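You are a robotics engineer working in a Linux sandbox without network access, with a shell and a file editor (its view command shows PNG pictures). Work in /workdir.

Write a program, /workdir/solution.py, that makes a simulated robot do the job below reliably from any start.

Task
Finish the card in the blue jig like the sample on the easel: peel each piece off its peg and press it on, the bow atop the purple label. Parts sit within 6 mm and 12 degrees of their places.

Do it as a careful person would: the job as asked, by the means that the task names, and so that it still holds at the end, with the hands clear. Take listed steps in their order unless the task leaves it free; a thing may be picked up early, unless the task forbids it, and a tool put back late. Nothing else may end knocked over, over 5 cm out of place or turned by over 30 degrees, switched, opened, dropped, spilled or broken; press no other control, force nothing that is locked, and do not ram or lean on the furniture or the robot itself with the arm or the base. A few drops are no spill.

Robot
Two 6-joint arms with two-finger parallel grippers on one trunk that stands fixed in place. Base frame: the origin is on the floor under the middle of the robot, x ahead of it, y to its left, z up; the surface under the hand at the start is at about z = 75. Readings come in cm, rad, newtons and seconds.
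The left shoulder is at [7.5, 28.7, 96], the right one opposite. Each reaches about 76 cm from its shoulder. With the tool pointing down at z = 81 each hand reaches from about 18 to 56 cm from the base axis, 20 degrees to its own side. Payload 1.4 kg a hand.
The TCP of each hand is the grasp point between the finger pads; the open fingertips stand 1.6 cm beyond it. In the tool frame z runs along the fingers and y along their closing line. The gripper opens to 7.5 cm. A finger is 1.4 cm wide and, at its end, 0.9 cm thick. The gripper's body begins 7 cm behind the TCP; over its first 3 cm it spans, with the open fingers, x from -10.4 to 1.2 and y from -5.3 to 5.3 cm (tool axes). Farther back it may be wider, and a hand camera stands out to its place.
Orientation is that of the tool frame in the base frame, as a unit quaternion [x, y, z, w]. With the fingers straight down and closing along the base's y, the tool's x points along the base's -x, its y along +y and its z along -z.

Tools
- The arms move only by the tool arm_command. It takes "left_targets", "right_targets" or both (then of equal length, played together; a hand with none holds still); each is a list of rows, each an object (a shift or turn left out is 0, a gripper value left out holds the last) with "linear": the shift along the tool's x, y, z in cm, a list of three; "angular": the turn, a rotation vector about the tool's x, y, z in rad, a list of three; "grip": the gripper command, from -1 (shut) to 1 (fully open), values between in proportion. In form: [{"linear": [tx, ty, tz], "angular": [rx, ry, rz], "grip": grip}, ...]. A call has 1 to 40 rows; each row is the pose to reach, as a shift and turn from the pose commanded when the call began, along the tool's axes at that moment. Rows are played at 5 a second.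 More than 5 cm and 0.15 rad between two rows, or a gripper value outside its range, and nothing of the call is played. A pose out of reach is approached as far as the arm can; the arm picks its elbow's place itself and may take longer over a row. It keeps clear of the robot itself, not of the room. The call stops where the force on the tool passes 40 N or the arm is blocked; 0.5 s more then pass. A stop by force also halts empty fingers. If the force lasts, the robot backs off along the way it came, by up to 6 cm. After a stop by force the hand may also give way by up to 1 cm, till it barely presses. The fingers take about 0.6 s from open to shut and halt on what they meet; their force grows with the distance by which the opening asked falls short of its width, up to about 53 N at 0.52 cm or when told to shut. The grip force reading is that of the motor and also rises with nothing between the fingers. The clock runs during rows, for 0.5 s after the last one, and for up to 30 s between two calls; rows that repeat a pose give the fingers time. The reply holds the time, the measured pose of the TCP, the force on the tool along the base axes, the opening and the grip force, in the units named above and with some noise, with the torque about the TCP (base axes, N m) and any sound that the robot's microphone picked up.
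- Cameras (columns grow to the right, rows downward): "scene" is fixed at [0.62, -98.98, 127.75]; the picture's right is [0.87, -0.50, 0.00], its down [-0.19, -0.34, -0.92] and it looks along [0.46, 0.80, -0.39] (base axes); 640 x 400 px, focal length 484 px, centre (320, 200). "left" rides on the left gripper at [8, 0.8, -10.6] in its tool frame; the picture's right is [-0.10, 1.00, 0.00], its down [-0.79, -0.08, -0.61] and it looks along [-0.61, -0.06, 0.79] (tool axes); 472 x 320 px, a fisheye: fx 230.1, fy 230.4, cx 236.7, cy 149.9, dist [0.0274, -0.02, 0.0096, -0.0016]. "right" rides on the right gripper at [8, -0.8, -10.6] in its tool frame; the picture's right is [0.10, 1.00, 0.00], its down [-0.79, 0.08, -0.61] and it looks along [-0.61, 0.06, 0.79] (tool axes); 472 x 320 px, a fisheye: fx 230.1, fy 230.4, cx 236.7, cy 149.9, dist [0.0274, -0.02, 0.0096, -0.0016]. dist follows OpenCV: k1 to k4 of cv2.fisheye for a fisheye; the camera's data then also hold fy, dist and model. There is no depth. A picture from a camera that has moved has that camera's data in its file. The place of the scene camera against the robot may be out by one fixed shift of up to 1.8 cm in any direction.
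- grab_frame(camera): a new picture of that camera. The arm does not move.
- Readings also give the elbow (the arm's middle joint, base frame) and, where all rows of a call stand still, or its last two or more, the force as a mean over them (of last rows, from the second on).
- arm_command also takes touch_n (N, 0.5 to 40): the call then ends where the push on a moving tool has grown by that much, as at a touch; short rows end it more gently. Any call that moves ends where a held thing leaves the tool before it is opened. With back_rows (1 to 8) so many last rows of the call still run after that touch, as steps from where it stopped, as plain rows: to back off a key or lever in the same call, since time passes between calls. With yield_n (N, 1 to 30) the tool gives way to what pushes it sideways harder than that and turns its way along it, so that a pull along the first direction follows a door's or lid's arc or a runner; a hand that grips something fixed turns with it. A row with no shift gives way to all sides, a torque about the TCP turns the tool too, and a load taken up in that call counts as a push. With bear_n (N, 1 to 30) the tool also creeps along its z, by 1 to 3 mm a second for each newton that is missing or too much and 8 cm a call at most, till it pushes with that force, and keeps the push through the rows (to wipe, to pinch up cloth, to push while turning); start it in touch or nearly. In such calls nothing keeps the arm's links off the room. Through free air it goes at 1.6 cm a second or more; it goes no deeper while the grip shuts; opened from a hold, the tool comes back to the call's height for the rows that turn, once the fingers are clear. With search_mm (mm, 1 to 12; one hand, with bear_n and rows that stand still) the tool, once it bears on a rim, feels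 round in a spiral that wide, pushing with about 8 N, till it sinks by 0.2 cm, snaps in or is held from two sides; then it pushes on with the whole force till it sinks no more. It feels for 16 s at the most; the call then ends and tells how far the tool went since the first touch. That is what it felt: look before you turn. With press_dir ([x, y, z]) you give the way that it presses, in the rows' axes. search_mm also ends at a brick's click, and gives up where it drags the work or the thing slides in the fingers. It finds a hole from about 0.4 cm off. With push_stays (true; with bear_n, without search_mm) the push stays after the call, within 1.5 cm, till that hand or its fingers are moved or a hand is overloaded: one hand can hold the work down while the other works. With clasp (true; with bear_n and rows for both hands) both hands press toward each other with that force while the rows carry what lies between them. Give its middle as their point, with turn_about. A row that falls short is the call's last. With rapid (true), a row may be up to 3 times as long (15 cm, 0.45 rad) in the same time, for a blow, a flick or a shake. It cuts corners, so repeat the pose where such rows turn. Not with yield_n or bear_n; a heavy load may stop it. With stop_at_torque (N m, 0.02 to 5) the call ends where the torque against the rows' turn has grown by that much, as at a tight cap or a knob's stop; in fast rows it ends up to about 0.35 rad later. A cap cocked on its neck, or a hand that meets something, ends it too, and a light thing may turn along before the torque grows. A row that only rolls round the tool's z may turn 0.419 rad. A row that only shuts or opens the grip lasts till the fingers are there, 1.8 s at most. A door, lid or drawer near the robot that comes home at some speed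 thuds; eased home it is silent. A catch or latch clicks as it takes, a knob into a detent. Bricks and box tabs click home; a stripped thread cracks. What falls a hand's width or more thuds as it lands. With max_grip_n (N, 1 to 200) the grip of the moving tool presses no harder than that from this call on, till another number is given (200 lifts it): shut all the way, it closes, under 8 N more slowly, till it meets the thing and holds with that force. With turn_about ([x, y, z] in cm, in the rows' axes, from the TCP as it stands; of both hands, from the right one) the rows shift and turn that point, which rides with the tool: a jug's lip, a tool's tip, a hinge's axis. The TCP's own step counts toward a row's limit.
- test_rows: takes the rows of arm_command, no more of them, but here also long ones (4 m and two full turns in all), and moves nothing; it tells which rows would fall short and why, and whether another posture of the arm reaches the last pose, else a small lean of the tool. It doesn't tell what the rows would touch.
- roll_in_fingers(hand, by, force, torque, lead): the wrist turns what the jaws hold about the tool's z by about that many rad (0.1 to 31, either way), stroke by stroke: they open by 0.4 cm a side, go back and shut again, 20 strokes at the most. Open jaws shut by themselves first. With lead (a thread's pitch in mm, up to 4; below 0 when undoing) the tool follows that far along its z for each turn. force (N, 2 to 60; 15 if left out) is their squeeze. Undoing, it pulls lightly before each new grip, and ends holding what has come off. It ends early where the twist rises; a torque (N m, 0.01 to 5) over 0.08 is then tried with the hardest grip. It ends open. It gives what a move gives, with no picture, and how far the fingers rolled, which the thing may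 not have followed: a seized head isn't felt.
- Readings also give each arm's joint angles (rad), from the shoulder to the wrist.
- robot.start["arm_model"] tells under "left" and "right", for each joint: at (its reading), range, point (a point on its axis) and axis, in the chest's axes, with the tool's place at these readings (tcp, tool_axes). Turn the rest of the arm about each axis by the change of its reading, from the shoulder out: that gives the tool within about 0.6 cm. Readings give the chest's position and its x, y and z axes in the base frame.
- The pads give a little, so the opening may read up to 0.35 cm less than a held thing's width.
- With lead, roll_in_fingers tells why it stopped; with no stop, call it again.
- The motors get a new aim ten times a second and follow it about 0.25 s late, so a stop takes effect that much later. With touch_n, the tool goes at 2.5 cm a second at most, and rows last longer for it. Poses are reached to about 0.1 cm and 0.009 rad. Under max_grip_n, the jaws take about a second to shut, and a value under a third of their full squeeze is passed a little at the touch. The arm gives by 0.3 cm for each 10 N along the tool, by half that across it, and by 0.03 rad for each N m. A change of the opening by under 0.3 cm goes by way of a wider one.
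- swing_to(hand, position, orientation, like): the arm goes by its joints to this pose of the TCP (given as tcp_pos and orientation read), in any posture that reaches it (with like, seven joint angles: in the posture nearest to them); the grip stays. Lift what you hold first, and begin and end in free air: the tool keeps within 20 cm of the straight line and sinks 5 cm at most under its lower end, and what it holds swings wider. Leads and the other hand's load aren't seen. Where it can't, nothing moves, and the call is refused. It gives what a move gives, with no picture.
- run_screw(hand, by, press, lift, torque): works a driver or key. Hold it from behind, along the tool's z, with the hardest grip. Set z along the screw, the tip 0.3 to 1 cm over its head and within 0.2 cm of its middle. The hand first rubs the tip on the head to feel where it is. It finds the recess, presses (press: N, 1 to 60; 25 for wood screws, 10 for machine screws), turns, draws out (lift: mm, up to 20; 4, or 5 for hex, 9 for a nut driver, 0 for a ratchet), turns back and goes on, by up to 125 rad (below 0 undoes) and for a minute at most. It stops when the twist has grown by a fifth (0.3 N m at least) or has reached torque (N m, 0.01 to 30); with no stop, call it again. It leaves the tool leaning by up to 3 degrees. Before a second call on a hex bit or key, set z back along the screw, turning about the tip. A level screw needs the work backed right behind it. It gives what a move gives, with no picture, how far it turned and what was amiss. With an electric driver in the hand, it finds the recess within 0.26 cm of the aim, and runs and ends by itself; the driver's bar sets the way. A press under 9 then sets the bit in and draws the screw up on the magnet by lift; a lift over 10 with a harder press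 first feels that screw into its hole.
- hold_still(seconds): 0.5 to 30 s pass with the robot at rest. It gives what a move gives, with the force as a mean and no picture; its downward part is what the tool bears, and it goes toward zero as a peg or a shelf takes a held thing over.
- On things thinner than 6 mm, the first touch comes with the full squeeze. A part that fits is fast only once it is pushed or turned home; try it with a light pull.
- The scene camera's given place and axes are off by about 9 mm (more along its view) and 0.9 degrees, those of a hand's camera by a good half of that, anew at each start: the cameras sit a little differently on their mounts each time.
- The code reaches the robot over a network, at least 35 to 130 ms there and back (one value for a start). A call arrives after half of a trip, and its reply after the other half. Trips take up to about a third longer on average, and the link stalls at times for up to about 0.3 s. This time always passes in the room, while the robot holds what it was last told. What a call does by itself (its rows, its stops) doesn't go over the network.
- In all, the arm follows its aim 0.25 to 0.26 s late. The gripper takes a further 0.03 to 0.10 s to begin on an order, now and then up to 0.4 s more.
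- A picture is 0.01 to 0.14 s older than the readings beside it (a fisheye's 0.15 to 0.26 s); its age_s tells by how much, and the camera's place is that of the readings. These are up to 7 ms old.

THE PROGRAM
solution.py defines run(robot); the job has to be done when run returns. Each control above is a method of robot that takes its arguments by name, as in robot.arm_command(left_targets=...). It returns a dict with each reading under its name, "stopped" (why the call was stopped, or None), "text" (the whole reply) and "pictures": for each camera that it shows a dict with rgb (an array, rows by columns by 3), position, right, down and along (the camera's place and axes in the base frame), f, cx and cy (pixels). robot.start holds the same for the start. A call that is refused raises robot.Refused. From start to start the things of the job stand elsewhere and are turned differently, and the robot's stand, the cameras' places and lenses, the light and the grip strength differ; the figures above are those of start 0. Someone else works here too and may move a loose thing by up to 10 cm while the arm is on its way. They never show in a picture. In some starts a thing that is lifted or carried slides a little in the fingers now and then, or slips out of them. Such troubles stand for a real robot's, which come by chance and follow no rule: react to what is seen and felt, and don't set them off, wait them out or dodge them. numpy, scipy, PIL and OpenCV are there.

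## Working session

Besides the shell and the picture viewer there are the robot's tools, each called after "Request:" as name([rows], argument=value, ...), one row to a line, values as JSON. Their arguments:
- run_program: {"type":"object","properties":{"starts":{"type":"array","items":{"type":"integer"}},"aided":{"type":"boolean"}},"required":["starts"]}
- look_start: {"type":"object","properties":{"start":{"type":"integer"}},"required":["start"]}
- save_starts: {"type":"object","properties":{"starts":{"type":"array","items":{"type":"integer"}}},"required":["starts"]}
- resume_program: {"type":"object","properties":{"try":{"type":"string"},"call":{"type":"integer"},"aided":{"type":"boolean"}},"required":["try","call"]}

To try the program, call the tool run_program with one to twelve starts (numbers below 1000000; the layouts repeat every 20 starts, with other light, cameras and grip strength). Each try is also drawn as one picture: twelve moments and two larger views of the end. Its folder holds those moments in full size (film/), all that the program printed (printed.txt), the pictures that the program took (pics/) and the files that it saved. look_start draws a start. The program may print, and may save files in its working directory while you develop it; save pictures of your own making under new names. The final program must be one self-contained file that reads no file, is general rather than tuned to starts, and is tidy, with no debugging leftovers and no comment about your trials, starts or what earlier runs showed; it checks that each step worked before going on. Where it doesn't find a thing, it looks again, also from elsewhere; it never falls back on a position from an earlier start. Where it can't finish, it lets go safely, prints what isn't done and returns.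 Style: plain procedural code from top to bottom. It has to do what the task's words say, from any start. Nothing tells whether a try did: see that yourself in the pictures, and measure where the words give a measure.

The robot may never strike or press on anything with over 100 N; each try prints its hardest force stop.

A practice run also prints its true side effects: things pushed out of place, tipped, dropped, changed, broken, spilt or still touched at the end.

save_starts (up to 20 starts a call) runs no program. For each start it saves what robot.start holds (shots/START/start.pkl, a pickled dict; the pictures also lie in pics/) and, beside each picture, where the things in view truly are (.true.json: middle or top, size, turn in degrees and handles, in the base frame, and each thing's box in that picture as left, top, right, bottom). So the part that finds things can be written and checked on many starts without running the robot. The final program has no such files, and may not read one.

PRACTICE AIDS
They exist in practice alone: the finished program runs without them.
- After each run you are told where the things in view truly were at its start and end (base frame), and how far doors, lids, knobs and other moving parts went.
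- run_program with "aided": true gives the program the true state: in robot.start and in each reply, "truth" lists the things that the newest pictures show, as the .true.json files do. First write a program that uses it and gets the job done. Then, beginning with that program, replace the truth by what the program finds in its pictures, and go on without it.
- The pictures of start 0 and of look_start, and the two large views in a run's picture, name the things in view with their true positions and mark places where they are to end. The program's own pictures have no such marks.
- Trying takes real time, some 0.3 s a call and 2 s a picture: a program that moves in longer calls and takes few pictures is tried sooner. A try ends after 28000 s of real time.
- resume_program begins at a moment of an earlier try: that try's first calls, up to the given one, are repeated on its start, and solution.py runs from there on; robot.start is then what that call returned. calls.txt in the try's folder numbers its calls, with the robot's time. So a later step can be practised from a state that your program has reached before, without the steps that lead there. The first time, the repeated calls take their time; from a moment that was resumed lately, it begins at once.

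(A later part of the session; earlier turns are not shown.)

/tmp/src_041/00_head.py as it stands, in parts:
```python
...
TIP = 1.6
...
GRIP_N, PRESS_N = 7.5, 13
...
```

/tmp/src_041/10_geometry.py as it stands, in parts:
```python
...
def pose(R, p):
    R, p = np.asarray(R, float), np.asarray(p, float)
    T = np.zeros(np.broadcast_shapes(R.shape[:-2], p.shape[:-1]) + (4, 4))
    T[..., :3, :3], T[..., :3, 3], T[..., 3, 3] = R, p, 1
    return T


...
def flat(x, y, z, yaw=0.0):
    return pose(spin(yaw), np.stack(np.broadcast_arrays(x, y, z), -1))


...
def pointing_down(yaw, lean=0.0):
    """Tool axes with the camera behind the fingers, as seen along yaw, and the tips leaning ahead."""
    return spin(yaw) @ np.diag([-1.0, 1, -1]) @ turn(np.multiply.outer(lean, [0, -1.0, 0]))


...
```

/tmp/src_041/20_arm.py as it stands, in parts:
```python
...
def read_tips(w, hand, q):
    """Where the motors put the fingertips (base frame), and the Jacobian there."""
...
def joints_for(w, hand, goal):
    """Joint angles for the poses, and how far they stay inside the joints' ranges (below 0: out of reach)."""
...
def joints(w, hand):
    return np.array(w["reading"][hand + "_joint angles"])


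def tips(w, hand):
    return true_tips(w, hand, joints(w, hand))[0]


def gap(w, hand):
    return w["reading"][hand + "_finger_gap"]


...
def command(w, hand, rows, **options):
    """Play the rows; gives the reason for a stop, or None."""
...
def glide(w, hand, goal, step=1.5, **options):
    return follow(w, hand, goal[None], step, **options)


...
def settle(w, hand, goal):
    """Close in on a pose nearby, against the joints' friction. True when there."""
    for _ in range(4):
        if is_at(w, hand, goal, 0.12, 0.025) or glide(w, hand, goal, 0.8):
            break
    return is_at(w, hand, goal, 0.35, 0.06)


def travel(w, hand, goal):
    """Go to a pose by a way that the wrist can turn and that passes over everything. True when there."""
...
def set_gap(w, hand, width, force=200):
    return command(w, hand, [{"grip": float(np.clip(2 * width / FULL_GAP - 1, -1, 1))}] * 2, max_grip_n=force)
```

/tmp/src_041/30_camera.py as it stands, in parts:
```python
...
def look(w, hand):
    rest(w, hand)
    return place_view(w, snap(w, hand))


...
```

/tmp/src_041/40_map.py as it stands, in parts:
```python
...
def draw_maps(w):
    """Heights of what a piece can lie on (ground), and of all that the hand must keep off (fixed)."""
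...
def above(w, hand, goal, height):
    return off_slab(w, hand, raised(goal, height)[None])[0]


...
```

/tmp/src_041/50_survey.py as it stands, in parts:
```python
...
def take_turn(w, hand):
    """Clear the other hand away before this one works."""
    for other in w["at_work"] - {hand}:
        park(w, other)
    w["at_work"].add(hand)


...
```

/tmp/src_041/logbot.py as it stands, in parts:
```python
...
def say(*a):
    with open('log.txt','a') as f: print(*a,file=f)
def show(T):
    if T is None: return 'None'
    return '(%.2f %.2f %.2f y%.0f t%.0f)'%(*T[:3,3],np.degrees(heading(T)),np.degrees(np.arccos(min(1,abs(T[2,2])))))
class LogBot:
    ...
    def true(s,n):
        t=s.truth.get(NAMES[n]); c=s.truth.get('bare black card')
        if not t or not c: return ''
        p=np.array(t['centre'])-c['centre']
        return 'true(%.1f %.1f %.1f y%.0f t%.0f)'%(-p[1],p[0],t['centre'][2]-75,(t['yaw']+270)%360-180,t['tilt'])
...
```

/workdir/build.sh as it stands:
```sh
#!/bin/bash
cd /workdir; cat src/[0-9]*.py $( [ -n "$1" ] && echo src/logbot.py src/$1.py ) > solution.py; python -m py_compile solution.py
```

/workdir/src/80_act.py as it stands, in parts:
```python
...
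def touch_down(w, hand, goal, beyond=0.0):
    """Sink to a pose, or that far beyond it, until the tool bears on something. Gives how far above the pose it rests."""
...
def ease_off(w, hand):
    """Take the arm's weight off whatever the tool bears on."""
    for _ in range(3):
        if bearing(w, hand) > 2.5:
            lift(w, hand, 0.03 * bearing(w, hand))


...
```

Request:
run_program(starts=[17,37,57], aided=true)

```text
start 17: the program ran to its end; ended at 90 s after 41 calls; force stops 0; side effects: none; picture: runs/045_start17/film.png
truly, at the start (base frame, cm): moon sticker middle [38.8, -12.0, 75.2], turned 23.0 degrees; round label sticker middle [17.4, -16.8, 75.6], turned -122.0 degrees; pumpkin sticker middle [24.3, 2.5, 75.6], turned -121.0 degrees; bat sticker middle [38.0, -3.4, 75.2], turned 40.0 degrees; banner sticker middle [36.0, -24.4, 75.2], turned -93.0 degrees; ribbon bow middle [16.1, -5.8, 75.4], turned 131.0 degrees; bare black card middle [26.5, 11.0, 75.7], turned -90.0 degrees; glue stick cap middle [45.0, 9.5, 82.8], turned 90.0 degrees; glue stick middle [45.0, 9.5, 79.0], turned 90.0 degrees; sample easel middle [24.9, 25.8, 82.5], turned -86.0 degrees; punch lever middle [52.8, -8.5, 80.4], turned to -0.0 degrees (shut 0.0, open 17.0); tablet middle [56.5, -37.4, 75.8], turned 90.0 degrees; circle punch middle [53.0, -8.5, 77.3], turned 90.0 degrees; purple card strip middle [57.0, 0.5, 75.0], turned 93.0 degrees; burnisher middle [63.0, -22.1, 75.2], turned 90.0 degrees
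truly, at the end (base frame, cm): moon sticker middle [38.8, -12.0, 75.2], turned 23.0 degrees; round label sticker middle [17.4, -16.8, 75.6], turned -122.0 degrees; pumpkin sticker middle [24.3, 2.5, 75.6], turned -121.0 degrees; bat sticker middle [38.0, -3.4, 75.2], turned 40.0 degrees; banner sticker middle [36.0, -24.4, 75.2], turned -93.0 degrees; ribbon bow middle [15.9, -5.5, 75.4], turned 137.0 degrees; sample easel middle [24.9, 25.8, 82.5], turned -86.0 degrees; tablet middle [56.5, -37.4, 75.8], turned 90.0 degrees; glue stick cap middle [45.0, 9.5, 82.8], turned 90.0 degrees; bare black card middle [26.5, 11.0, 75.7], turned -90.0 degrees; glue stick middle [45.0, 9.5, 79.0], turned 90.0 degrees; punch lever middle [52.8, -8.5, 80.4], turned to -0.0 degrees (shut 0.0, open 17.0); press crank middle [71.0, 30.9, 88.2], turned to 0.0 degrees (shut 0.0, open 1440.0); bare acrylic block middle [59.9, -57.1, 75.9], turned 130.0 degrees; circle punch middle [53.0, -8.5, 77.3], turned 90.0 degrees; burnisher middle [63.0, -22.1, 75.2], turned 90.0 degrees
truly, parts that move: punch lever turns from 0 (shut) to 17 (open) degrees: -0 at the start, -0 to -0 on the way, -0 at the end; steel roller turns from -10 (shut) to 1100 (open) degrees: 0 at the start, 0 to 0 on the way, 0 at the end; press crank turns from 0 (shut) to 1440 (open) degrees: 0 at the start, 0 to 0 on the way, 0 at the end; tablet power key slides from 0 (shut) to 2 (open) mm: -0 at the start, -0 to -0 on the way, -0 at the end
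Not done: bat, banner, pumpkin, moon, label, bow

start 37: the program ran to its end; ended at 88 s after 38 calls; force stops 0; side effects: none; picture: runs/045_start37/film.png
truly, at the start (base frame, cm): moon sticker middle [38.8, -12.0, 75.2], turned 23.0 degrees; round label sticker middle [17.4, -16.8, 75.6], turned -122.0 degrees; pumpkin sticker middle [24.3, 2.5, 75.6], turned -121.0 degrees; bat sticker middle [38.0, -3.4, 75.2], turned 40.0 degrees; banner sticker middle [36.0, -24.4, 75.2], turned -93.0 degrees; ribbon bow middle [16.1, -5.8, 75.4], turned 131.0 degrees; bare black card middle [26.5, 11.0, 75.7], turned -90.0 degrees; glue stick cap middle [45.0, 9.5, 82.8], turned 90.0 degrees; sample easel middle [25.1, 25.4, 82.5], turned -86.0 degrees; glue stick middle [45.0, 9.5, 79.0], turned 90.0 degrees; tablet middle [56.5, -37.4, 75.8], turned 90.0 degrees; punch lever middle [52.8, -8.5, 80.4], turned to -0.0 degrees (shut 0.0, open 17.0); circle punch middle [53.0, -8.5, 77.3], turned 90.0 degrees; purple card strip middle [57.0, 0.5, 75.0], turned 93.0 degrees; burnisher middle [63.0, -22.1, 75.2], turned 90.0 degrees
truly, at the end (base frame, cm): moon sticker middle [38.8, -12.0, 75.2], turned 23.0 degrees; round label sticker middle [17.4, -16.8, 75.6], turned -122.0 degrees; pumpkin sticker middle [24.3, 2.5, 75.6], turned -121.0 degrees; bat sticker middle [38.0, -3.4, 75.2], turned 40.0 degrees; banner sticker middle [36.0, -24.4, 75.2], turned -93.0 degrees; ribbon bow middle [15.9, -5.4, 75.4], turned 135.0 degrees; sample easel middle [25.1, 25.4, 82.5], turned -86.0 degrees; tablet middle [56.5, -37.4, 75.8], turned 90.0 degrees; glue stick cap middle [45.0, 9.5, 82.8], turned 90.0 degrees; bare black card middle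 [26.5, 11.0, 75.7], turned -90.0 degrees; glue stick middle [45.0, 9.5, 79.0], turned 90.0 degrees; punch lever middle [52.8, -8.5, 80.4], turned to -0.0 degrees (shut 0.0, open 17.0); bare acrylic block middle [59.9, -57.1, 75.9], turned 130.0 degrees; press crank middle [71.0, 30.9, 88.2], turned to 0.0 degrees (shut 0.0, open 1440.0); burnisher middle [63.0, -22.1, 75.2], turned 90.0 degrees; circle punch middle [53.0, -8.5, 77.3], turned 90.0 degrees
truly, parts that move: punch lever turns from 0 (shut) to 17 (open) degrees: -0 at the start, -0 to -0 on the way, -0 at the end; steel roller turns from -10 (shut) to 1100 (open) degrees: 0 at the start, 0 to 0 on the way, 0 at the end; press crank turns from 0 (shut) to 1440 (open) degrees: 0 at the start, 0 to 0 on the way, 0 at the end; tablet power key slides from 0 (shut) to 2 (open) mm: -0 at the start, -0 to -0 on the way, -0 at the end
Not done: bat, banner, pumpkin, moon, label, bow

start 57: the program ran to its end; ended at 87 s after 40 calls; force stops 0; side effects: none; picture: runs/045_start57/film.png
truly, at the start (base frame, cm): moon sticker middle [38.8, -12.0, 75.2], turned 23.0 degrees; round label sticker middle [17.4, -16.8, 75.6], turned -122.0 degrees; pumpkin sticker middle [24.3, 2.5, 75.6], turned -121.0 degrees; bat sticker middle [38.0, -3.4, 75.2], turned 40.0 degrees; banner sticker middle [36.0, -24.4, 75.2], turned -93.0 degrees; ribbon bow middle [16.1, -5.8, 75.4], turned 131.0 degrees; bare black card middle [26.5, 11.0, 75.7], turned -90.0 degrees; glue stick cap middle [45.0, 9.5, 82.8], turned 90.0 degrees; sample easel middle [25.0, 25.8, 82.5], turned -86.0 degrees; glue stick middle [45.0, 9.5, 79.0], turned 90.0 degrees; tablet middle [56.5, -37.4, 75.8],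 turned 90.0 degrees; punch lever middle [52.8, -8.5, 80.4], turned to -0.0 degrees (shut 0.0, open 17.0); circle punch middle [53.0, -8.5, 77.3], turned 90.0 degrees; purple card strip middle [57.0, 0.5, 75.0], turned 93.0 degrees; burnisher middle [63.0, -22.1, 75.2], turned 90.0 degrees
truly, at the end (base frame, cm): moon sticker middle [38.8, -12.0, 75.2], turned 23.0 degrees; round label sticker middle [17.4, -16.8, 75.6], turned -122.0 degrees; pumpkin sticker middle [24.3, 2.5, 75.6], turned -121.0 degrees; bat sticker middle [38.0, -3.4, 75.2], turned 40.0 degrees; banner sticker middle [36.0, -24.4, 75.2], turned -93.0 degrees; ribbon bow middle [16.1, -5.8, 75.4], turned 131.0 degrees; sample easel middle [25.0, 25.8, 82.5], turned -86.0 degrees; tablet middle [56.5, -37.4, 75.8], turned 90.0 degrees; glue stick cap middle [45.0, 9.5, 82.8], turned 90.0 degrees; bare black card middle [26.5, 11.0, 75.7], turned -90.0 degrees; glue stick middle [45.0, 9.5, 79.0], turned 90.0 degrees; punch lever middle [52.8, -8.5, 80.4], turned to -0.0 degrees (shut 0.0, open 17.0); bare acrylic block middle [59.9, -57.1, 75.9], turned 130.0 degrees; press crank middle [71.0, 30.9, 88.2], turned to 0.0 degrees (shut 0.0, open 1440.0); circle punch middle [53.0, -8.5, 77.3], turned 90.0 degrees; burnisher middle [63.0, -22.1, 75.2], turned 90.0 degrees
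truly, parts that move: punch lever turns from 0 (shut) to 17 (open) degrees: -0 at the start, -0 to -0 on the way, -0 at the end; steel roller turns from -10 (shut) to 1100 (open) degrees: 0 at the start, 0 to 0 on the way, 0 at the end; press crank turns from 0 (shut) to 1440 (open) degrees: 0 at the start, 0 to 0 on the way, 0 at the end
Not done: bat, banner, pumpkin, moon, label, bow
```

```bash
cd /workdir; for s in 17 37 57; do sed -n '13,200p' runs/045_start$s/log.txt | cut -c1-125; done
```

```text
   look #23 l agree 91/34 (19.96 -8.89 1.72 y-90 t13) rest [ 0.17 -0.12  0.15  0.21  0.14 -0.14]
    #24 l n2 [-0.22  0.08  0.74] -> (19.94 -8.99 0.93 y-90 t13) F [-1  1  2] gap 0.0 0.0  
    #25 l n2 [-0.12  0.04 -0.05] -> (19.95 -8.80 0.89 y-90 t13) F [ 0 -2 -1] gap 0.0 0.1  
    #26 l n5 [0.01 0.06 0.77] -> (19.91 -8.96 0.69 y-90 t13) F [ 2 -2  7] gap 0.0 0.0  
    #27 l n4 [-0.1   0.01  0.54] -> (19.90 -9.04 0.53 y-90 t14) F [-1  5 14] gap 0.0 0.0  
  touch 0.28
    #28 l n2 [-0.03 -0.01 -0.45] -> (19.89 -9.00 0.64 y-90 t14) F [-2  4  8] gap 0.0 0.1  
    #29 l n2 [-0.03 -0.   -0.26] -> (19.85 -8.92 0.72 y-90 t14) F [-2  5  6] gap 0.0 0.1  
    #30 l n2 [ 0.03 -0.   -0.17] -> (19.80 -8.86 0.71 y-90 t14) F [ 2 -3  5] gap 0.0 0.2  
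    #31 l n16 [ 1.19 -0.12  0.8 ] -> (19.94 -9.08 0.58 y-90 t12) F [ 5 -1  8] gap 0.0 0.0  ["left hand out of reach, approach
   look #33 l agree 25/100 (19.94 -9.08 0.58 y-90 t12) rest [ 0.17 -0.12  0.15  0.21  0.14 -0.14]
BOW true(16.8 -10.4 0.4 y-139 t0)
    #34 l n17 [-0.93  1.93  0.1 ] -> (18.58 -8.64 0.16 y-90 t13) F [-2 -1  4] gap 0.0 0.1  
   look #36 l agree 10/100 (18.59 -8.65 0.17 y-90 t13) rest [ 0.17 -0.12  0.15  0.21  0.14 -0.14]
BOW true(16.5 -10.6 0.4 y-134 t0)
    #37 l n4 [-0.01 -0.6   0.01] -> (18.71 -8.80 0.20 y-90 t13) F [-2  4  3] gap 0.0 0.4  
    #38 l n10 [ 0.53 -0.05 -3.17] -> (18.71 -8.44 2.98 y-90 t13) F [ 0 -1 -1] gap 0.0 0.1  
   look #40 l agree 152/72 (18.85 -8.57 3.05 y-90 t13) rest [ 0.02  0.22  0.12  0.06  0.   -0.06]
RESULT 0.0 true(16.5 -10.6 0.4 y-133 t0)
    #41 l n25 [ -7.35  45.7  -22.52] -> (-27.01 5.49 22.55 y-90 t1) F [-2  0 -1] gap 0.0 0.0  
END calls 41 t 89.6 real 101
   look #23 l agree 100/42 (19.90 -8.72 1.81 y-90 t13) rest [ 0.19  0.05  0.21  0.21  0.06 -0.12]
    #24 l n3 [-0.06  0.02  0.87] -> (19.85 -8.97 1.04 y-90 t13) F [1 0 1] gap 0.03 0.0  
    #25 l n6 [-0.2  -0.03  0.87] -> (19.90 -9.04 0.62 y-90 t13) F [-1  5 10] gap 0.01 0.1  
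  touch 0.37
    #26 l n2 [-0.07 -0.   -0.34] -> (19.87 -8.96 0.70 y-90 t13) F [-2  4  5] gap 0.02 0.1  
    #27 l n2 [-0.02 -0.   -0.17] -> (19.95 -8.92 0.77 y-90 t13) F [-2  5  2] gap 0.02 0.1  
    #28 l n15 [1.11 0.04 0.83] -> (19.99 -9.01 0.62 y-90 t12) F [ 6 -2  8] gap 0.01 0.1  ["left hand out of reach, approached
   look #30 l agree 20/100 (19.96 -9.03 0.60 y-90 t12) rest [ 0.19  0.05  0.21  0.21  0.06 -0.12]
BOW true(16.8 -10.4 0.4 y-139 t0)
    #31 l n17 [-0.94  1.9   0.09] -> (18.59 -8.68 0.23 y-90 t13) F [-1  2  4] gap 0.02 0.0  
   look #33 l agree 5/100 (18.59 -8.68 0.23 y-90 t13) rest [ 0.19  0.05  0.21  0.21  0.06 -0.12]
BOW true(16.4 -10.6 0.4 y-135 t0)
    #34 l n4 [-0.01 -0.6   0.02] -> (18.77 -8.79 0.19 y-90 t14) F [ 2 -1  4] gap 0.05 0.1  
    #35 l n10 [ 0.62 -0.09 -3.14] -> (18.71 -8.47 2.98 y-90 t13) F [ 1 -2 -2] gap 0.05 0.0  
   look #37 l agree 158/80 (18.78 -8.70 2.98 y-90 t13) rest [-0.08 -0.1  -0.1  -0.03  0.   -0.1 ]
RESULT 0.05 true(16.4 -10.6 0.4 y-135 t0)
    #38 l n25 [ -7.08  45.45 -23.2 ] -> (-26.87 5.40 22.61 y-90 t1) F [-3 -1 -2] gap 0.05 0.0  
END calls 38 t 87.9 real 95
   look #23 l agree 73/30 (19.97 -9.50 1.97 y-90 t13) rest [ 0.1  -0.04  0.35 -0.17  0.07 -0.08]
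    #24 l n3 [-0.75  0.07  0.86] -> (19.91 -9.04 0.81 y-90 t13) F [-4  7  2] gap 0.01 0.1  
    #25 l n5 [-0.21  0.01  0.63] -> (19.95 -9.09 0.67 y-90 t14) F [-1  2  8] gap 0.01 0.1  
  touch 0.42
    #26 l n2 [ 0.06 -0.   -0.23] -> (19.93 -9.14 0.69 y-90 t14) F [ 0 -1  4] gap 0.01 0.1  
    #27 l n2 [ 0.03 -0.   -0.11] -> (19.99 -9.19 0.77 y-90 t14) F [ 2 -3  3] gap 0.01 0.0  
    #28 l n2 [ 0.03 -0.   -0.1 ] -> (19.99 -9.19 0.77 y-90 t14) F [ 2 -4  2] gap 0.01 0.1  
    #29 l n13 [0.86 0.07 0.77] -> (20.12 -9.39 0.55 y-90 t11) F [ 6 -3 10] gap 0.01 0.0  
    #30 l n10 [0.68 0.19 0.46] -> (20.05 -9.46 0.48 y-90 t11) F [ 8 -1 13] gap 0.01 0.2  ["left hand out of reach, approached
   look #32 l agree 25/25 (20.09 -9.37 0.50 y-90 t11) rest [ 0.01 -0.29  0.44 -0.07  0.03 -0.04]
BOW true(16.8 -10.4 0.4 y-139 t0)
    #33 l n17 [-0.83  1.94  0.05] -> (19.92 -9.07 0.46 y-91 t13) F [ 2 -4 12] gap 0.04 2.3  
   look #35 l agree 11/100 (19.91 -9.07 0.46 y-91 t13) rest [ 0.01 -0.29  0.44 -0.07  0.03 -0.04]
BOW true(16.8 -10.4 0.4 y-139 t0)
    #36 l n4 [-0.02 -0.6   0.04] -> (20.00 -9.20 0.57 y-91 t14) F [-1  1 12] gap 0.02 0.7  
    #37 l n9 [ 0.73 -0.2  -3.1 ] -> (18.67 -9.37 2.80 y-90 t13) F [ 2 -3 -1] gap 0.01 0.2  
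   look #39 l agree 106/38 (18.60 -8.97 2.71 y-91 t13) rest [ 0.03 -0.28 -0.06  0.28  0.08 -0.11]
RESULT 0.01 true(16.8 -10.4 0.4 y-139 t0)
    #40 l n25 [ -7.36  45.61 -22.65] -> (-26.84 5.20 22.88 y-90 t1) F [-4 -1 -1] gap 0.01 0.1  
END calls 40 t 87.1 real 92
```

```bash
cd /workdir; cat > src/deep.py <<'E'
def find_easel(w): draw_maps(w)
def finish_card(w):
    p=w['pieces']['bow']; hand='left'; take_turn(w,hand)
    G=pose(pointing_down(np.pi/2,np.radians(-14)),[17.85,-9.0,0.25])
    travel(w,hand,flat(0,2,5)@G); look(w,hand)
    glide(w,hand,above(w,hand,G,3.2)); set_gap(w,hand,2.3); look(w,hand)
    glide(w,hand,above(w,hand,G,1.5),0.6); look(w,hand); 
    settle(w,hand,above(w,hand,G,0.7))
    touch_down(w,hand,G); ease_off(w,hand)
    for i in range(3):
        if glide(w,hand,flat(0,-1.2,0)@G,0.1): break
    T=tips(w,hand); look(w,hand)
    say('BOW',w['robot'].true('bow'))
    here=read_tips(w,hand,joints(w,hand))[0]@flat(0,0,-TIP)
    D=inv(here)@read_tips(w,hand,joints_for(w,hand,flat(-0.6,0.3,0)@T)[0])[0]@flat(0,0,-TIP)
    command(w,hand,[{'linear':(s*D[:3,3]).tolist(),'grip':2*(2.3-1.1*s)/7.5-1} for s in np.linspace(0.1,1,10)],max_grip_n=GRIP_N); look(w,hand)
    say('BOW',w['robot'].true('bow'))
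    set_gap(w,hand,0,GRIP_N); look(w,hand)
    say('BOW',w['robot'].true('bow'))
    glide(w,hand,above(w,hand,tips(w,hand),2.2),0.4); look(w,hand)
    say('RESULT',gap(w,hand),w['robot'].true('bow'))
    if gap(w,hand)>0.3:
        glide(w,hand,pose(pointing_down(np.pi/2,np.radians(-14)),[18,0,5]),1.0); look(w,hand)
        say('RESULT',gap(w,hand),w['robot'].true('bow'),show(tips(w,hand)))
E
./build.sh deep
```

```text
(no output)
```

Request:
run_program(starts=[17,37,57], aided=true)

```text
start 17: the program ran to its end; ended at 83 s after 42 calls; force stops 0; side effects: none; picture: runs/046_start17/film.png
truly, at the start (base frame, cm): moon sticker middle [38.8, -12.0, 75.2], turned 23.0 degrees; round label sticker middle [17.4, -16.8, 75.6], turned -122.0 degrees; pumpkin sticker middle [24.3, 2.5, 75.6], turned -121.0 degrees; bat sticker middle [38.0, -3.4, 75.2], turned 40.0 degrees; banner sticker middle [36.0, -24.4, 75.2], turned -93.0 degrees; ribbon bow middle [16.1, -5.8, 75.4], turned 131.0 degrees; bare black card middle [26.5, 11.0, 75.7], turned -90.0 degrees; glue stick cap middle [45.0, 9.5, 82.8], turned 90.0 degrees; glue stick middle [45.0, 9.5, 79.0], turned 90.0 degrees; sample easel middle [24.9, 25.8, 82.5], turned -86.0 degrees; punch lever middle [52.8, -8.5, 80.4], turned to -0.0 degrees (shut 0.0, open 17.0); tablet middle [56.5, -37.4, 75.8], turned 90.0 degrees; circle punch middle [53.0, -8.5, 77.3], turned 90.0 degrees; purple card strip middle [57.0, 0.5, 75.0], turned 93.0 degrees; burnisher middle [63.0, -22.1, 75.2], turned 90.0 degrees
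truly, at the end (base frame, cm): moon sticker middle [38.8, -12.0, 75.2], turned 23.0 degrees; round label sticker middle [17.4, -16.8, 75.6], turned -122.0 degrees; pumpkin sticker middle [24.3, 2.5, 75.6], turned -121.0 degrees; bat sticker middle [38.0, -3.4, 75.2], turned 40.0 degrees; banner sticker middle [36.0, -24.4, 75.2], turned -93.0 degrees; sample easel middle [24.9, 25.8, 82.5], turned -86.0 degrees; tablet middle [56.5, -37.4, 75.8], turned 90.0 degrees; tablet power key middle [53.0, -23.7, 75.8], slid to -0.0 (shut 0.0, open 0.2); glue stick cap middle [45.0, 9.5, 82.8], turned 90.0 degrees; bare black card middle [26.5, 11.0, 75.7], turned -90.0 degrees; glue stick middle [45.0, 9.5, 79.0], turned 90.0 degrees; punch lever middle [52.8, -8.5, 80.4], turned to -0.0 degrees (shut 0.0, open 17.0); press crank middle [71.0, 30.9, 88.2], turned to 0.0 degrees (shut 0.0, open 1440.0); bare acrylic block middle [59.9, -57.1, 75.9], turned 130.0 degrees; circle punch middle [53.0, -8.5, 77.3], turned 90.0 degrees; burnisher middle [63.0, -22.1, 75.2], turned 90.0 degrees
truly, parts that move: punch lever turns from 0 (shut) to 17 (open) degrees: -0 at the start, -0 to -0 on the way, -0 at the end; steel roller turns from -10 (shut) to 1100 (open) degrees: 0 at the start, 0 to 0 on the way, 0 at the end; press crank turns from 0 (shut) to 1440 (open) degrees: 0 at the start, 0 to 0 on the way, 0 at the end; tablet power key slides from 0 (shut) to 2 (open) mm: -0 at the start, -0 to -0 on the way, -0 at the end
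Not done: bat, banner, pumpkin, moon, label, bow

start 37: the program ran to its end; ended at 90 s after 44 calls; force stops 0; side effects: moon card bow is still touched; picture: runs/046_start37/film.png
truly, at the start (base frame, cm): moon sticker middle [38.8, -12.0, 75.2], turned 23.0 degrees; round label sticker middle [17.4, -16.8, 75.6], turned -122.0 degrees; pumpkin sticker middle [24.3, 2.5, 75.6], turned -121.0 degrees; bat sticker middle [38.0, -3.4, 75.2], turned 40.0 degrees; banner sticker middle [36.0, -24.4, 75.2], turned -93.0 degrees; ribbon bow middle [16.1, -5.8, 75.4], turned 131.0 degrees; bare black card middle [26.5, 11.0, 75.7], turned -90.0 degrees; glue stick cap middle [45.0, 9.5, 82.8], turned 90.0 degrees; sample easel middle [25.1, 25.4, 82.5], turned -86.0 degrees; glue stick middle [45.0, 9.5, 79.0], turned 90.0 degrees; tablet middle [56.5, -37.4, 75.8], turned 90.0 degrees; punch lever middle [52.8, -8.5, 80.4], turned to -0.0 degrees (shut 0.0, open 17.0); circle punch middle [53.0, -8.5, 77.3], turned 90.0 degrees; purple card strip middle [57.0, 0.5, 75.0], turned 93.0 degrees; burnisher middle [63.0, -22.1, 75.2], turned 90.0 degrees
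truly, at the end (base frame, cm): moon sticker middle [38.8, -12.0, 75.2], turned 23.0 degrees; round label sticker middle [17.4, -16.8, 75.6], turned -122.0 degrees; pumpkin sticker middle [24.3, 2.5, 75.6], turned -121.0 degrees; bat sticker middle [38.0, -3.4, 75.2], turned 40.0 degrees; banner sticker middle [36.0, -24.4, 75.2], turned -93.0 degrees; ribbon bow middle [30.4, 37.4, 97.5], turned -162.0 degrees; sample easel middle [25.1, 25.4, 82.5], turned -86.0 degrees; tablet middle [56.5, -37.4, 75.8], turned 90.0 degrees; glue stick cap middle [45.0, 9.5, 82.8], turned 90.0 degrees; bare black card middle [26.5, 11.0, 75.7], turned -90.0 degrees; glue stick middle [45.0, 9.5, 79.0], turned 90.0 degrees; punch lever middle [52.8, -8.5, 80.4], turned to -0.0 degrees (shut 0.0, open 17.0); bare acrylic block middle [59.9, -57.1, 75.9], turned 130.0 degrees; press crank middle [71.0, 30.9, 88.2], turned to 0.0 degrees (shut 0.0, open 1440.0); circle punch middle [53.0, -8.5, 77.3], turned 90.0 degrees; burnisher middle [63.0, -22.1, 75.2], turned 90.0 degrees
truly, parts that move: punch lever turns from 0 (shut) to 17 (open) degrees: -0 at the start, -0 to -0 on the way, -0 at the end; steel roller turns from -10 (shut) to 1100 (open) degrees: 0 at the start, 0 to 0 on the way, 0 at the end; press crank turns from 0 (shut) to 1440 (open) degrees: 0 at the start, 0 to 0 on the way, 0 at the end; tablet power key slides from 0 (shut) to 2 (open) mm: -0 at the start, -0 to -0 on the way, -0 at the end
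Not done: bat, banner, pumpkin, moon, label, bow

start 57: the program ran to its end; ended at 81 s after 39 calls; force stops 0; side effects: moon card bow on the floor; picture: runs/046_start57/film.png
truly, at the start (base frame, cm): moon sticker middle [38.8, -12.0, 75.2], turned 23.0 degrees; round label sticker middle [17.4, -16.8, 75.6], turned -122.0 degrees; pumpkin sticker middle [24.3, 2.5, 75.6], turned -121.0 degrees; bat sticker middle [38.0, -3.4, 75.2], turned 40.0 degrees; banner sticker middle [36.0, -24.4, 75.2], turned -93.0 degrees; ribbon bow middle [16.1, -5.8, 75.4], turned 131.0 degrees; bare black card middle [26.5, 11.0, 75.7], turned -90.0 degrees; glue stick cap middle [45.0, 9.5, 82.8], turned 90.0 degrees; sample easel middle [25.0, 25.8, 82.5], turned -86.0 degrees; glue stick middle [45.0, 9.5, 79.0], turned 90.0 degrees; tablet middle [56.5, -37.4, 75.8], turned 90.0 degrees; punch lever middle [52.8, -8.5, 80.4], turned to -0.0 degrees (shut 0.0, open 17.0); circle punch middle [53.0, -8.5, 77.3], turned 90.0 degrees; purple card strip middle [57.0, 0.5, 75.0], turned 93.0 degrees; burnisher middle [63.0, -22.1, 75.2], turned 90.0 degrees
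truly, at the end (base frame, cm): moon sticker middle [38.8, -12.0, 75.2], turned 23.0 degrees; round label sticker middle [17.4, -16.8, 75.6], turned -122.0 degrees; pumpkin sticker middle [24.3, 2.5, 75.6], turned -121.0 degrees; bat sticker middle [38.0, -3.4, 75.2], turned 40.0 degrees; banner sticker middle [36.0, -24.4, 75.2], turned -93.0 degrees; sample easel middle [25.0, 25.8, 82.5], turned -86.0 degrees; tablet middle [56.5, -37.4, 75.8], turned 90.0 degrees; tablet power key middle [53.0, -23.7, 75.8], slid to -0.0 (shut 0.0, open 0.2); glue stick cap middle [45.0, 9.5, 82.8], turned 90.0 degrees; bare black card middle [26.5, 11.0, 75.7], turned -90.0 degrees; glue stick middle [45.0, 9.5, 79.0], turned 90.0 degrees; punch lever middle [52.8, -8.5, 80.4], turned to -0.0 degrees (shut 0.0, open 17.0); bare acrylic block middle [59.9, -57.1, 75.9], turned 130.0 degrees; press crank middle [71.0, 30.9, 88.2], turned to 0.0 degrees (shut 0.0, open 1440.0); circle punch middle [53.0, -8.5, 77.3], turned 90.0 degrees; burnisher middle [63.0, -22.1, 75.2], turned 90.0 degrees
truly, parts that move: punch lever turns from 0 (shut) to 17 (open) degrees: -0 at the start, -0 to -0 on the way, -0 at the end; steel roller turns from -10 (shut) to 1100 (open) degrees: 0 at the start, 0 to 0 on the way, 0 at the end; press crank turns from 0 (shut) to 1440 (open) degrees: 0 at the start, 0 to 0 on the way, 0 at the end; tablet power key slides from 0 (shut) to 2 (open) mm: -0 at the start, -0 to -0 on the way, -0 at the end
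Not done: bat, banner, pumpkin, moon, label, bow
```

```bash
cd /workdir; for s in 17 37 57; do sed -n '14,200p' runs/046_start$s/log.txt | grep -v '  look' | cut -c1-125; done
```

```text
    #24 l n3 [-0.19  0.06  0.82] -> (17.84 -8.95 0.85 y-90 t14) F [-1  2  0] gap 2.27 0.0  
    #25 l n5 [-0.14  0.01  0.69] -> (17.88 -8.92 0.28 y-90 t14) F [-2  2  3] gap 2.27 0.1  
    #26 l n2 [0.04 0.04 0.15] -> (17.91 -8.95 0.25 y-90 t14) F [ 2 -4  6] gap 2.27 0.1  
  touch -0.00
    #27 l n2 [ 0.04 -0.   -0.16] -> (17.87 -8.97 0.26 y-90 t14) F [-1  1  2] gap 2.27 0.0  
    #28 l n14 [ 1.19 -0.01  0.34] -> (17.93 -9.30 0.24 y-90 t13) F [ 6 -3  3] gap 2.27 0.1  ["left hand out of reach, approac
BOW true(16.8 -10.4 0.4 y-139 t0)
    #31 l n10 [-0.27  0.61 -0.09] max_g=7.5 -> (17.28 -9.36 0.29 y-90 t14) F [-1  2  1] gap 1.33 0.0  ['heard: thud']
BOW true(14.8 -10.8 -69.0 y-62 t125)
    #36 l n2 [] max_g=7.5 -> (17.16 -9.32 0.30 y-90 t14) F [0 0 1] gap 0.02 0.0  
BOW true(15.5 -10.9 -69.4 y-46 t132)
    #39 l n7 [-0.09 -0.04 -2.31] -> (17.22 -8.62 2.23 y-90 t14) F [-1  0 -1] gap 0.02 0.0  
RESULT 0.02 true(15.6 -10.9 -70.0 y-31 t180)
    #42 l n25 [ -7.23  43.92 -23.93] -> (-26.82 5.72 22.60 y-90 t0) F [-4  0 -1] gap 0.02 0.1  
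END calls 42 t 82.8 real 95
    #24 l n3 [-0.11 -0.    0.89] -> (17.79 -9.11 0.98 y-90 t14) F [0 0 2] gap 2.3 0.0  
    #25 l n2 [-0.11 -0.05  0.  ] -> (17.92 -9.05 1.01 y-90 t14) F [-2  4  1] gap 2.3 0.1  
    #26 l n6 [-0.28  0.08  0.82] -> (17.84 -9.00 0.25 y-90 t14) F [-2  2  5] gap 2.3 0.0  
  touch 0.00
    #27 l n2 [ 0.04 -0.   -0.15] -> (17.87 -9.07 0.29 y-90 t14) F [-2  4  4] gap 2.3 0.1  
    #28 l n2 [ 0.03 -0.   -0.12] -> (17.85 -9.00 0.29 y-90 t14) F [-2  3  1] gap 2.3 0.0  
    #29 l n14 [ 1.16 -0.02  0.37] -> (17.93 -9.50 0.27 y-90 t14) F [ 4 -3  3] gap 2.3 0.1  ["left hand out of reach, approach
BOW true(16.8 -10.4 0.4 y-139 t0)
    #32 l n10 [-0.27  0.61 -0.09] max_g=7.5 -> (17.65 -9.35 0.35 y-90 t14) F [ 1 -3  1] gap 1.74 6.5  
BOW true(16.7 -10.5 0.4 y-135 t3)
    #35 l n2 [] max_g=7.5 -> (17.59 -9.30 0.36 y-90 t14) F [ 1 -2  1] gap 1.7 5.3  
BOW true(16.7 -10.6 0.4 y-134 t3)
    #38 l n7 [ 0.05 -0.05 -2.27] -> (17.32 -8.86 2.44 y-90 t14) F [ 1 -2 -2] gap 0.98 26.7  
RESULT 0.98 true(17.5 -10.8 2.7 y-71 t10)
    #41 l n11 [-8.03 -0.45 -4.92] -> (17.96 0.06 5.16 y-90 t14) F [-3  4  0] gap 0.98 26.6  
RESULT 0.98 true(18.2 -1.7 5.5 y-71 t11) (18.09 0.11 5.16 y-90 t14)
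    #44 l n23 [  1.01  44.45 -18.99] -> (-26.90 5.62 22.63 y-90 t1) F [-2 -1 -2] gap 0.98 26.9  
END calls 44 t 89.5 real 97
    #24 l n3 [-0.35  0.08  1.01] -> (17.83 -9.04 0.84 y-90 t14) F [-1  2  1] gap 2.31 0.1  
    #25 l n5 [-0.22 -0.01  0.65] -> (17.89 -9.04 0.25 y-90 t14) F [2 0 5] gap 2.31 0.0  
  touch 0.00
    #26 l n2 [ 0.04 -0.   -0.14] -> (17.87 -9.05 0.30 y-90 t14) F [ 3 -4  1] gap 2.31 0.1  
    #27 l n13 [1.1  0.   0.36] -> (17.95 -9.53 0.29 y-90 t14) F [ 4 -3  3] gap 2.31 0.0  ["left hand out of reach, approached
BOW true(16.8 -10.4 0.4 y-139 t0)
    #30 l n10 [-0.29  0.6  -0.09] max_g=7.5 -> (17.62 -9.54 0.30 y-90 t14) F [ 2 -6  3] gap 1.14 0.0  ['heard: thud']
BOW true(30.8 -44.2 -74.6 y-44 t180)
    #33 l n2 [] max_g=7.5 -> (17.48 -9.56 0.31 y-90 t14) F [ 1 -2  1] gap 0.0 6.3  
BOW true(30.8 -44.2 -74.6 y-44 t180)
    #36 l n7 [ 0.05 -0.04 -2.27] -> (17.31 -9.11 2.28 y-90 t14) F [ 1 -1 -1] gap 0.0 5.8  
RESULT 0.0 true(30.8 -44.2 -74.6 y-44 t180)
    #39 l n25 [ -7.54  44.12 -23.77] -> (-26.92 5.29 22.71 y-90 t1) F [-4 -1 -2] gap 0.0 6.6  
END calls 39 t 80.5 real 86
```

```bash
cd /workdir; cat > src/deep.py <<'E'
def find_easel(w): draw_maps(w)
def finish_card(w):
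    p=w['pieces']['bow']; hand='left'; take_turn(w,hand)
    G=pose(pointing_down(np.pi/2,np.radians(-14)),[16.05,-9.0,0.25])
    travel(w,hand,flat(0,2,5)@G); look(w,hand)
    glide(w,hand,above(w,hand,G,3.2)); set_gap(w,hand,5.8); look(w,hand)
    glide(w,hand,above(w,hand,G,1.5),0.6); look(w,hand); 
    settle(w,hand,above(w,hand,G,0.7))
    touch_down(w,hand,G); ease_off(w,hand)
    for i in range(3):
        if glide(w,hand,flat(0,-1.2,0)@G,0.1): break
    T=tips(w,hand)
    for x,y in [(-0.5,0.1),(-1.0,0.4),(-1.5,0.7),(-2,0.9)]:
        glide(w,hand,flat(x,y,0)@T,0.1); look(w,hand)
        say('BOW',w['robot'].true('bow'))
    glide(w,hand,flat(0.6,0,0)@tips(w,hand),0.3)
    glide(w,hand,above(w,hand,tips(w,hand),3.2),0.4); look(w,hand)
    say('RESULT',gap(w,hand),w['robot'].true('bow'))
E
./build.sh deep
```

```text
(no output)
```

Request:
run_program(starts=[17,37,57], aided=true)

```text
start 17: the program ran to its end; ended at 94 s after 46 calls; force stops 0; side effects: none; picture: runs/047_start17/film.png
truly, at the start (base frame, cm): moon sticker middle [38.8, -12.0, 75.2], turned 23.0 degrees; round label sticker middle [17.4, -16.8, 75.6], turned -122.0 degrees; pumpkin sticker middle [24.3, 2.5, 75.6], turned -121.0 degrees; bat sticker middle [38.0, -3.4, 75.2], turned 40.0 degrees; banner sticker middle [36.0, -24.4, 75.2], turned -93.0 degrees; ribbon bow middle [16.1, -5.8, 75.4], turned 131.0 degrees; bare black card middle [26.5, 11.0, 75.7], turned -90.0 degrees; glue stick cap middle [45.0, 9.5, 82.8], turned 90.0 degrees; glue stick middle [45.0, 9.5, 79.0], turned 90.0 degrees; sample easel middle [24.9, 25.8, 82.5], turned -86.0 degrees; punch lever middle [52.8, -8.5, 80.4], turned to -0.0 degrees (shut 0.0, open 17.0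); tablet middle [56.5, -37.4, 75.8], turned 90.0 degrees; circle punch middle [53.0, -8.5, 77.3], turned 90.0 degrees; purple card strip middle [57.0, 0.5, 75.0], turned 93.0 degrees; burnisher middle [63.0, -22.1, 75.2], turned 90.0 degrees
truly, at the end (base frame, cm): moon sticker middle [38.8, -12.0, 75.2], turned 23.0 degrees; round label sticker middle [17.4, -16.8, 75.6], turned -122.0 degrees; pumpkin sticker middle [24.3, 2.5, 75.6], turned -121.0 degrees; bat sticker middle [38.0, -3.4, 75.2], turned 40.0 degrees; banner sticker middle [36.0, -24.4, 75.2], turned -93.0 degrees; ribbon bow middle [15.8, -5.1, 75.4], turned 131.0 degrees; sample easel middle [24.9, 25.8, 82.5], turned -86.0 degrees; tablet middle [56.5, -37.4, 75.8], turned 90.0 degrees; tablet power key middle [53.0, -23.7, 75.8], slid to -0.0 (shut 0.0, open 0.2); glue stick cap middle [45.0, 9.5, 82.8], turned 90.0 degrees; bare black card middle [26.5, 11.0, 75.7], turned -90.0 degrees; glue stick middle [45.0, 9.5, 79.0], turned 90.0 degrees; punch lever middle [52.8, -8.5, 80.4], turned to -0.0 degrees (shut 0.0, open 17.0); bare acrylic block middle [59.9, -57.1, 75.9], turned 130.0 degrees; press crank middle [71.0, 30.9, 88.2], turned to 0.0 degrees (shut 0.0, open 1440.0); circle punch middle [53.0, -8.5, 77.3], turned 90.0 degrees
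truly, parts that move: punch lever turns from 0 (shut) to 17 (open) degrees: -0 at the start, -0 to -0 on the way, -0 at the end; steel roller turns from -10 (shut) to 1100 (open) degrees: 0 at the start, 0 to 0 on the way, 0 at the end; press crank turns from 0 (shut) to 1440 (open) degrees: 0 at the start, 0 to 0 on the way, 0 at the end; tablet power key slides from 0 (shut) to 2 (open) mm: -0 at the start, -0 to -0 on the way, -0 at the end
Not done: bat, banner, pumpkin, moon, label, bow

start 37: the program ran to its end; ended at 95 s after 45 calls; force stops 0; side effects: none; picture: runs/047_start37/film.png
truly, at the start (base frame, cm): moon sticker middle [38.8, -12.0, 75.2], turned 23.0 degrees; round label sticker middle [17.4, -16.8, 75.6], turned -122.0 degrees; pumpkin sticker middle [24.3, 2.5, 75.6], turned -121.0 degrees; bat sticker middle [38.0, -3.4, 75.2], turned 40.0 degrees; banner sticker middle [36.0, -24.4, 75.2], turned -93.0 degrees; ribbon bow middle [16.1, -5.8, 75.4], turned 131.0 degrees; bare black card middle [26.5, 11.0, 75.7], turned -90.0 degrees; glue stick cap middle [45.0, 9.5, 82.8], turned 90.0 degrees; sample easel middle [25.1, 25.4, 82.5], turned -86.0 degrees; glue stick middle [45.0, 9.5, 79.0], turned 90.0 degrees; tablet middle [56.5, -37.4, 75.8], turned 90.0 degrees; punch lever middle [52.8, -8.5, 80.4], turned to -0.0 degrees (shut 0.0, open 17.0); circle punch middle [53.0, -8.5, 77.3], turned 90.0 degrees; purple card strip middle [57.0, 0.5, 75.0], turned 93.0 degrees; burnisher middle [63.0, -22.1, 75.2], turned 90.0 degrees
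truly, at the end (base frame, cm): moon sticker middle [38.8, -12.0, 75.2], turned 23.0 degrees; round label sticker middle [17.4, -16.8, 75.6], turned -122.0 degrees; pumpkin sticker middle [24.3, 2.5, 75.6], turned -121.0 degrees; bat sticker middle [38.0, -3.4, 75.2], turned 40.0 degrees; banner sticker middle [36.0, -24.4, 75.2], turned -93.0 degrees; ribbon bow middle [15.7, -4.9, 75.4], turned 158.0 degrees; sample easel middle [25.1, 25.4, 82.5], turned -86.0 degrees; tablet middle [56.5, -37.4, 75.8], turned 90.0 degrees; tablet power key middle [53.0, -23.7, 75.8], slid to -0.0 (shut 0.0, open 0.2); glue stick cap middle [45.0, 9.5, 82.8], turned 90.0 degrees; bare black card middle [26.5, 11.0, 75.7], turned -90.0 degrees; glue stick middle [45.0, 9.5, 79.0], turned 90.0 degrees; punch lever middle [52.8, -8.5, 80.4], turned to -0.0 degrees (shut 0.0, open 17.0); bare acrylic block middle [59.9, -57.1, 75.9], turned 130.0 degrees; press crank middle [71.0, 30.9, 88.2], turned to 0.0 degrees (shut 0.0, open 1440.0); circle punch middle [53.0, -8.5, 77.3], turned 90.0 degrees
truly, parts that move: punch lever turns from 0 (shut) to 17 (open) degrees: -0 at the start, -0 to -0 on the way, -0 at the end; steel roller turns from -10 (shut) to 1100 (open) degrees: 0 at the start, 0 to 0 on the way, 0 at the end; press crank turns from 0 (shut) to 1440 (open) degrees: 0 at the start, 0 to 0 on the way, 0 at the end; tablet power key slides from 0 (shut) to 2 (open) mm: -0 at the start, -0 to -0 on the way, -0 at the end
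Not done: bat, banner, pumpkin, moon, label, bow

start 57: the program ran to its end; ended at 96 s after 46 calls; force stops 0; side effects: none; picture: runs/047_start57/film.png
truly, at the start (base frame, cm): moon sticker middle [38.8, -12.0, 75.2], turned 23.0 degrees; round label sticker middle [17.4, -16.8, 75.6], turned -122.0 degrees; pumpkin sticker middle [24.3, 2.5, 75.6], turned -121.0 degrees; bat sticker middle [38.0, -3.4, 75.2], turned 40.0 degrees; banner sticker middle [36.0, -24.4, 75.2], turned -93.0 degrees; ribbon bow middle [16.1, -5.8, 75.4], turned 131.0 degrees; bare black card middle [26.5, 11.0, 75.7], turned -90.0 degrees; glue stick cap middle [45.0, 9.5, 82.8], turned 90.0 degrees; sample easel middle [25.0, 25.8, 82.5], turned -86.0 degrees; glue stick middle [45.0, 9.5, 79.0], turned 90.0 degrees; tablet middle [56.5, -37.4, 75.8], turned 90.0 degrees; punch lever middle [52.8, -8.5, 80.4], turned to -0.0 degrees (shut 0.0, open 17.0); circle punch middle [53.0, -8.5, 77.3], turned 90.0 degrees; purple card strip middle [57.0, 0.5, 75.0], turned 93.0 degrees; burnisher middle [63.0, -22.1, 75.2], turned 90.0 degrees
truly, at the end (base frame, cm): moon sticker middle [38.8, -12.0, 75.2], turned 23.0 degrees; round label sticker middle [17.4, -16.8, 75.6], turned -122.0 degrees; pumpkin sticker middle [24.3, 2.5, 75.6], turned -121.0 degrees; bat sticker middle [38.0, -3.4, 75.2], turned 40.0 degrees; banner sticker middle [36.0, -24.4, 75.2], turned -93.0 degrees; ribbon bow middle [15.7, -5.1, 75.4], turned 136.0 degrees; sample easel middle [25.0, 25.8, 82.5], turned -86.0 degrees; tablet middle [56.5, -37.4, 75.8], turned 90.0 degrees; tablet power key middle [53.0, -23.7, 75.8], slid to -0.0 (shut 0.0, open 0.2); glue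 stick cap middle [45.0, 9.5, 82.8], turned 90.0 degrees; bare black card middle [26.5, 11.0, 75.7], turned -90.0 degrees; glue stick middle [45.0, 9.5, 79.0], turned 90.0 degrees; punch lever middle [52.8, -8.5, 80.4], turned to -0.0 degrees (shut 0.0, open 17.0); bare acrylic block middle [59.9, -57.1, 75.9], turned 130.0 degrees; press crank middle [71.0, 30.9, 88.2], turned to 0.0 degrees (shut 0.0, open 1440.0); circle punch middle [53.0, -8.5, 77.3], turned 90.0 degrees
truly, parts that move: punch lever turns from 0 (shut) to 17 (open) degrees: -0 at the start, -0 to -0 on the way, -0 at the end; steel roller turns from -10 (shut) to 1100 (open) degrees: 0 at the start, 0 to 0 on the way, 0 at the end; press crank turns from 0 (shut) to 1440 (open) degrees: 0 at the start, 0 to 0 on the way, 0 at the end; tablet power key slides from 0 (shut) to 2 (open) mm: -0 at the start, -0 to -0 on the way, -0 at the end
Not done: bat, banner, pumpkin, moon, label, bow
```

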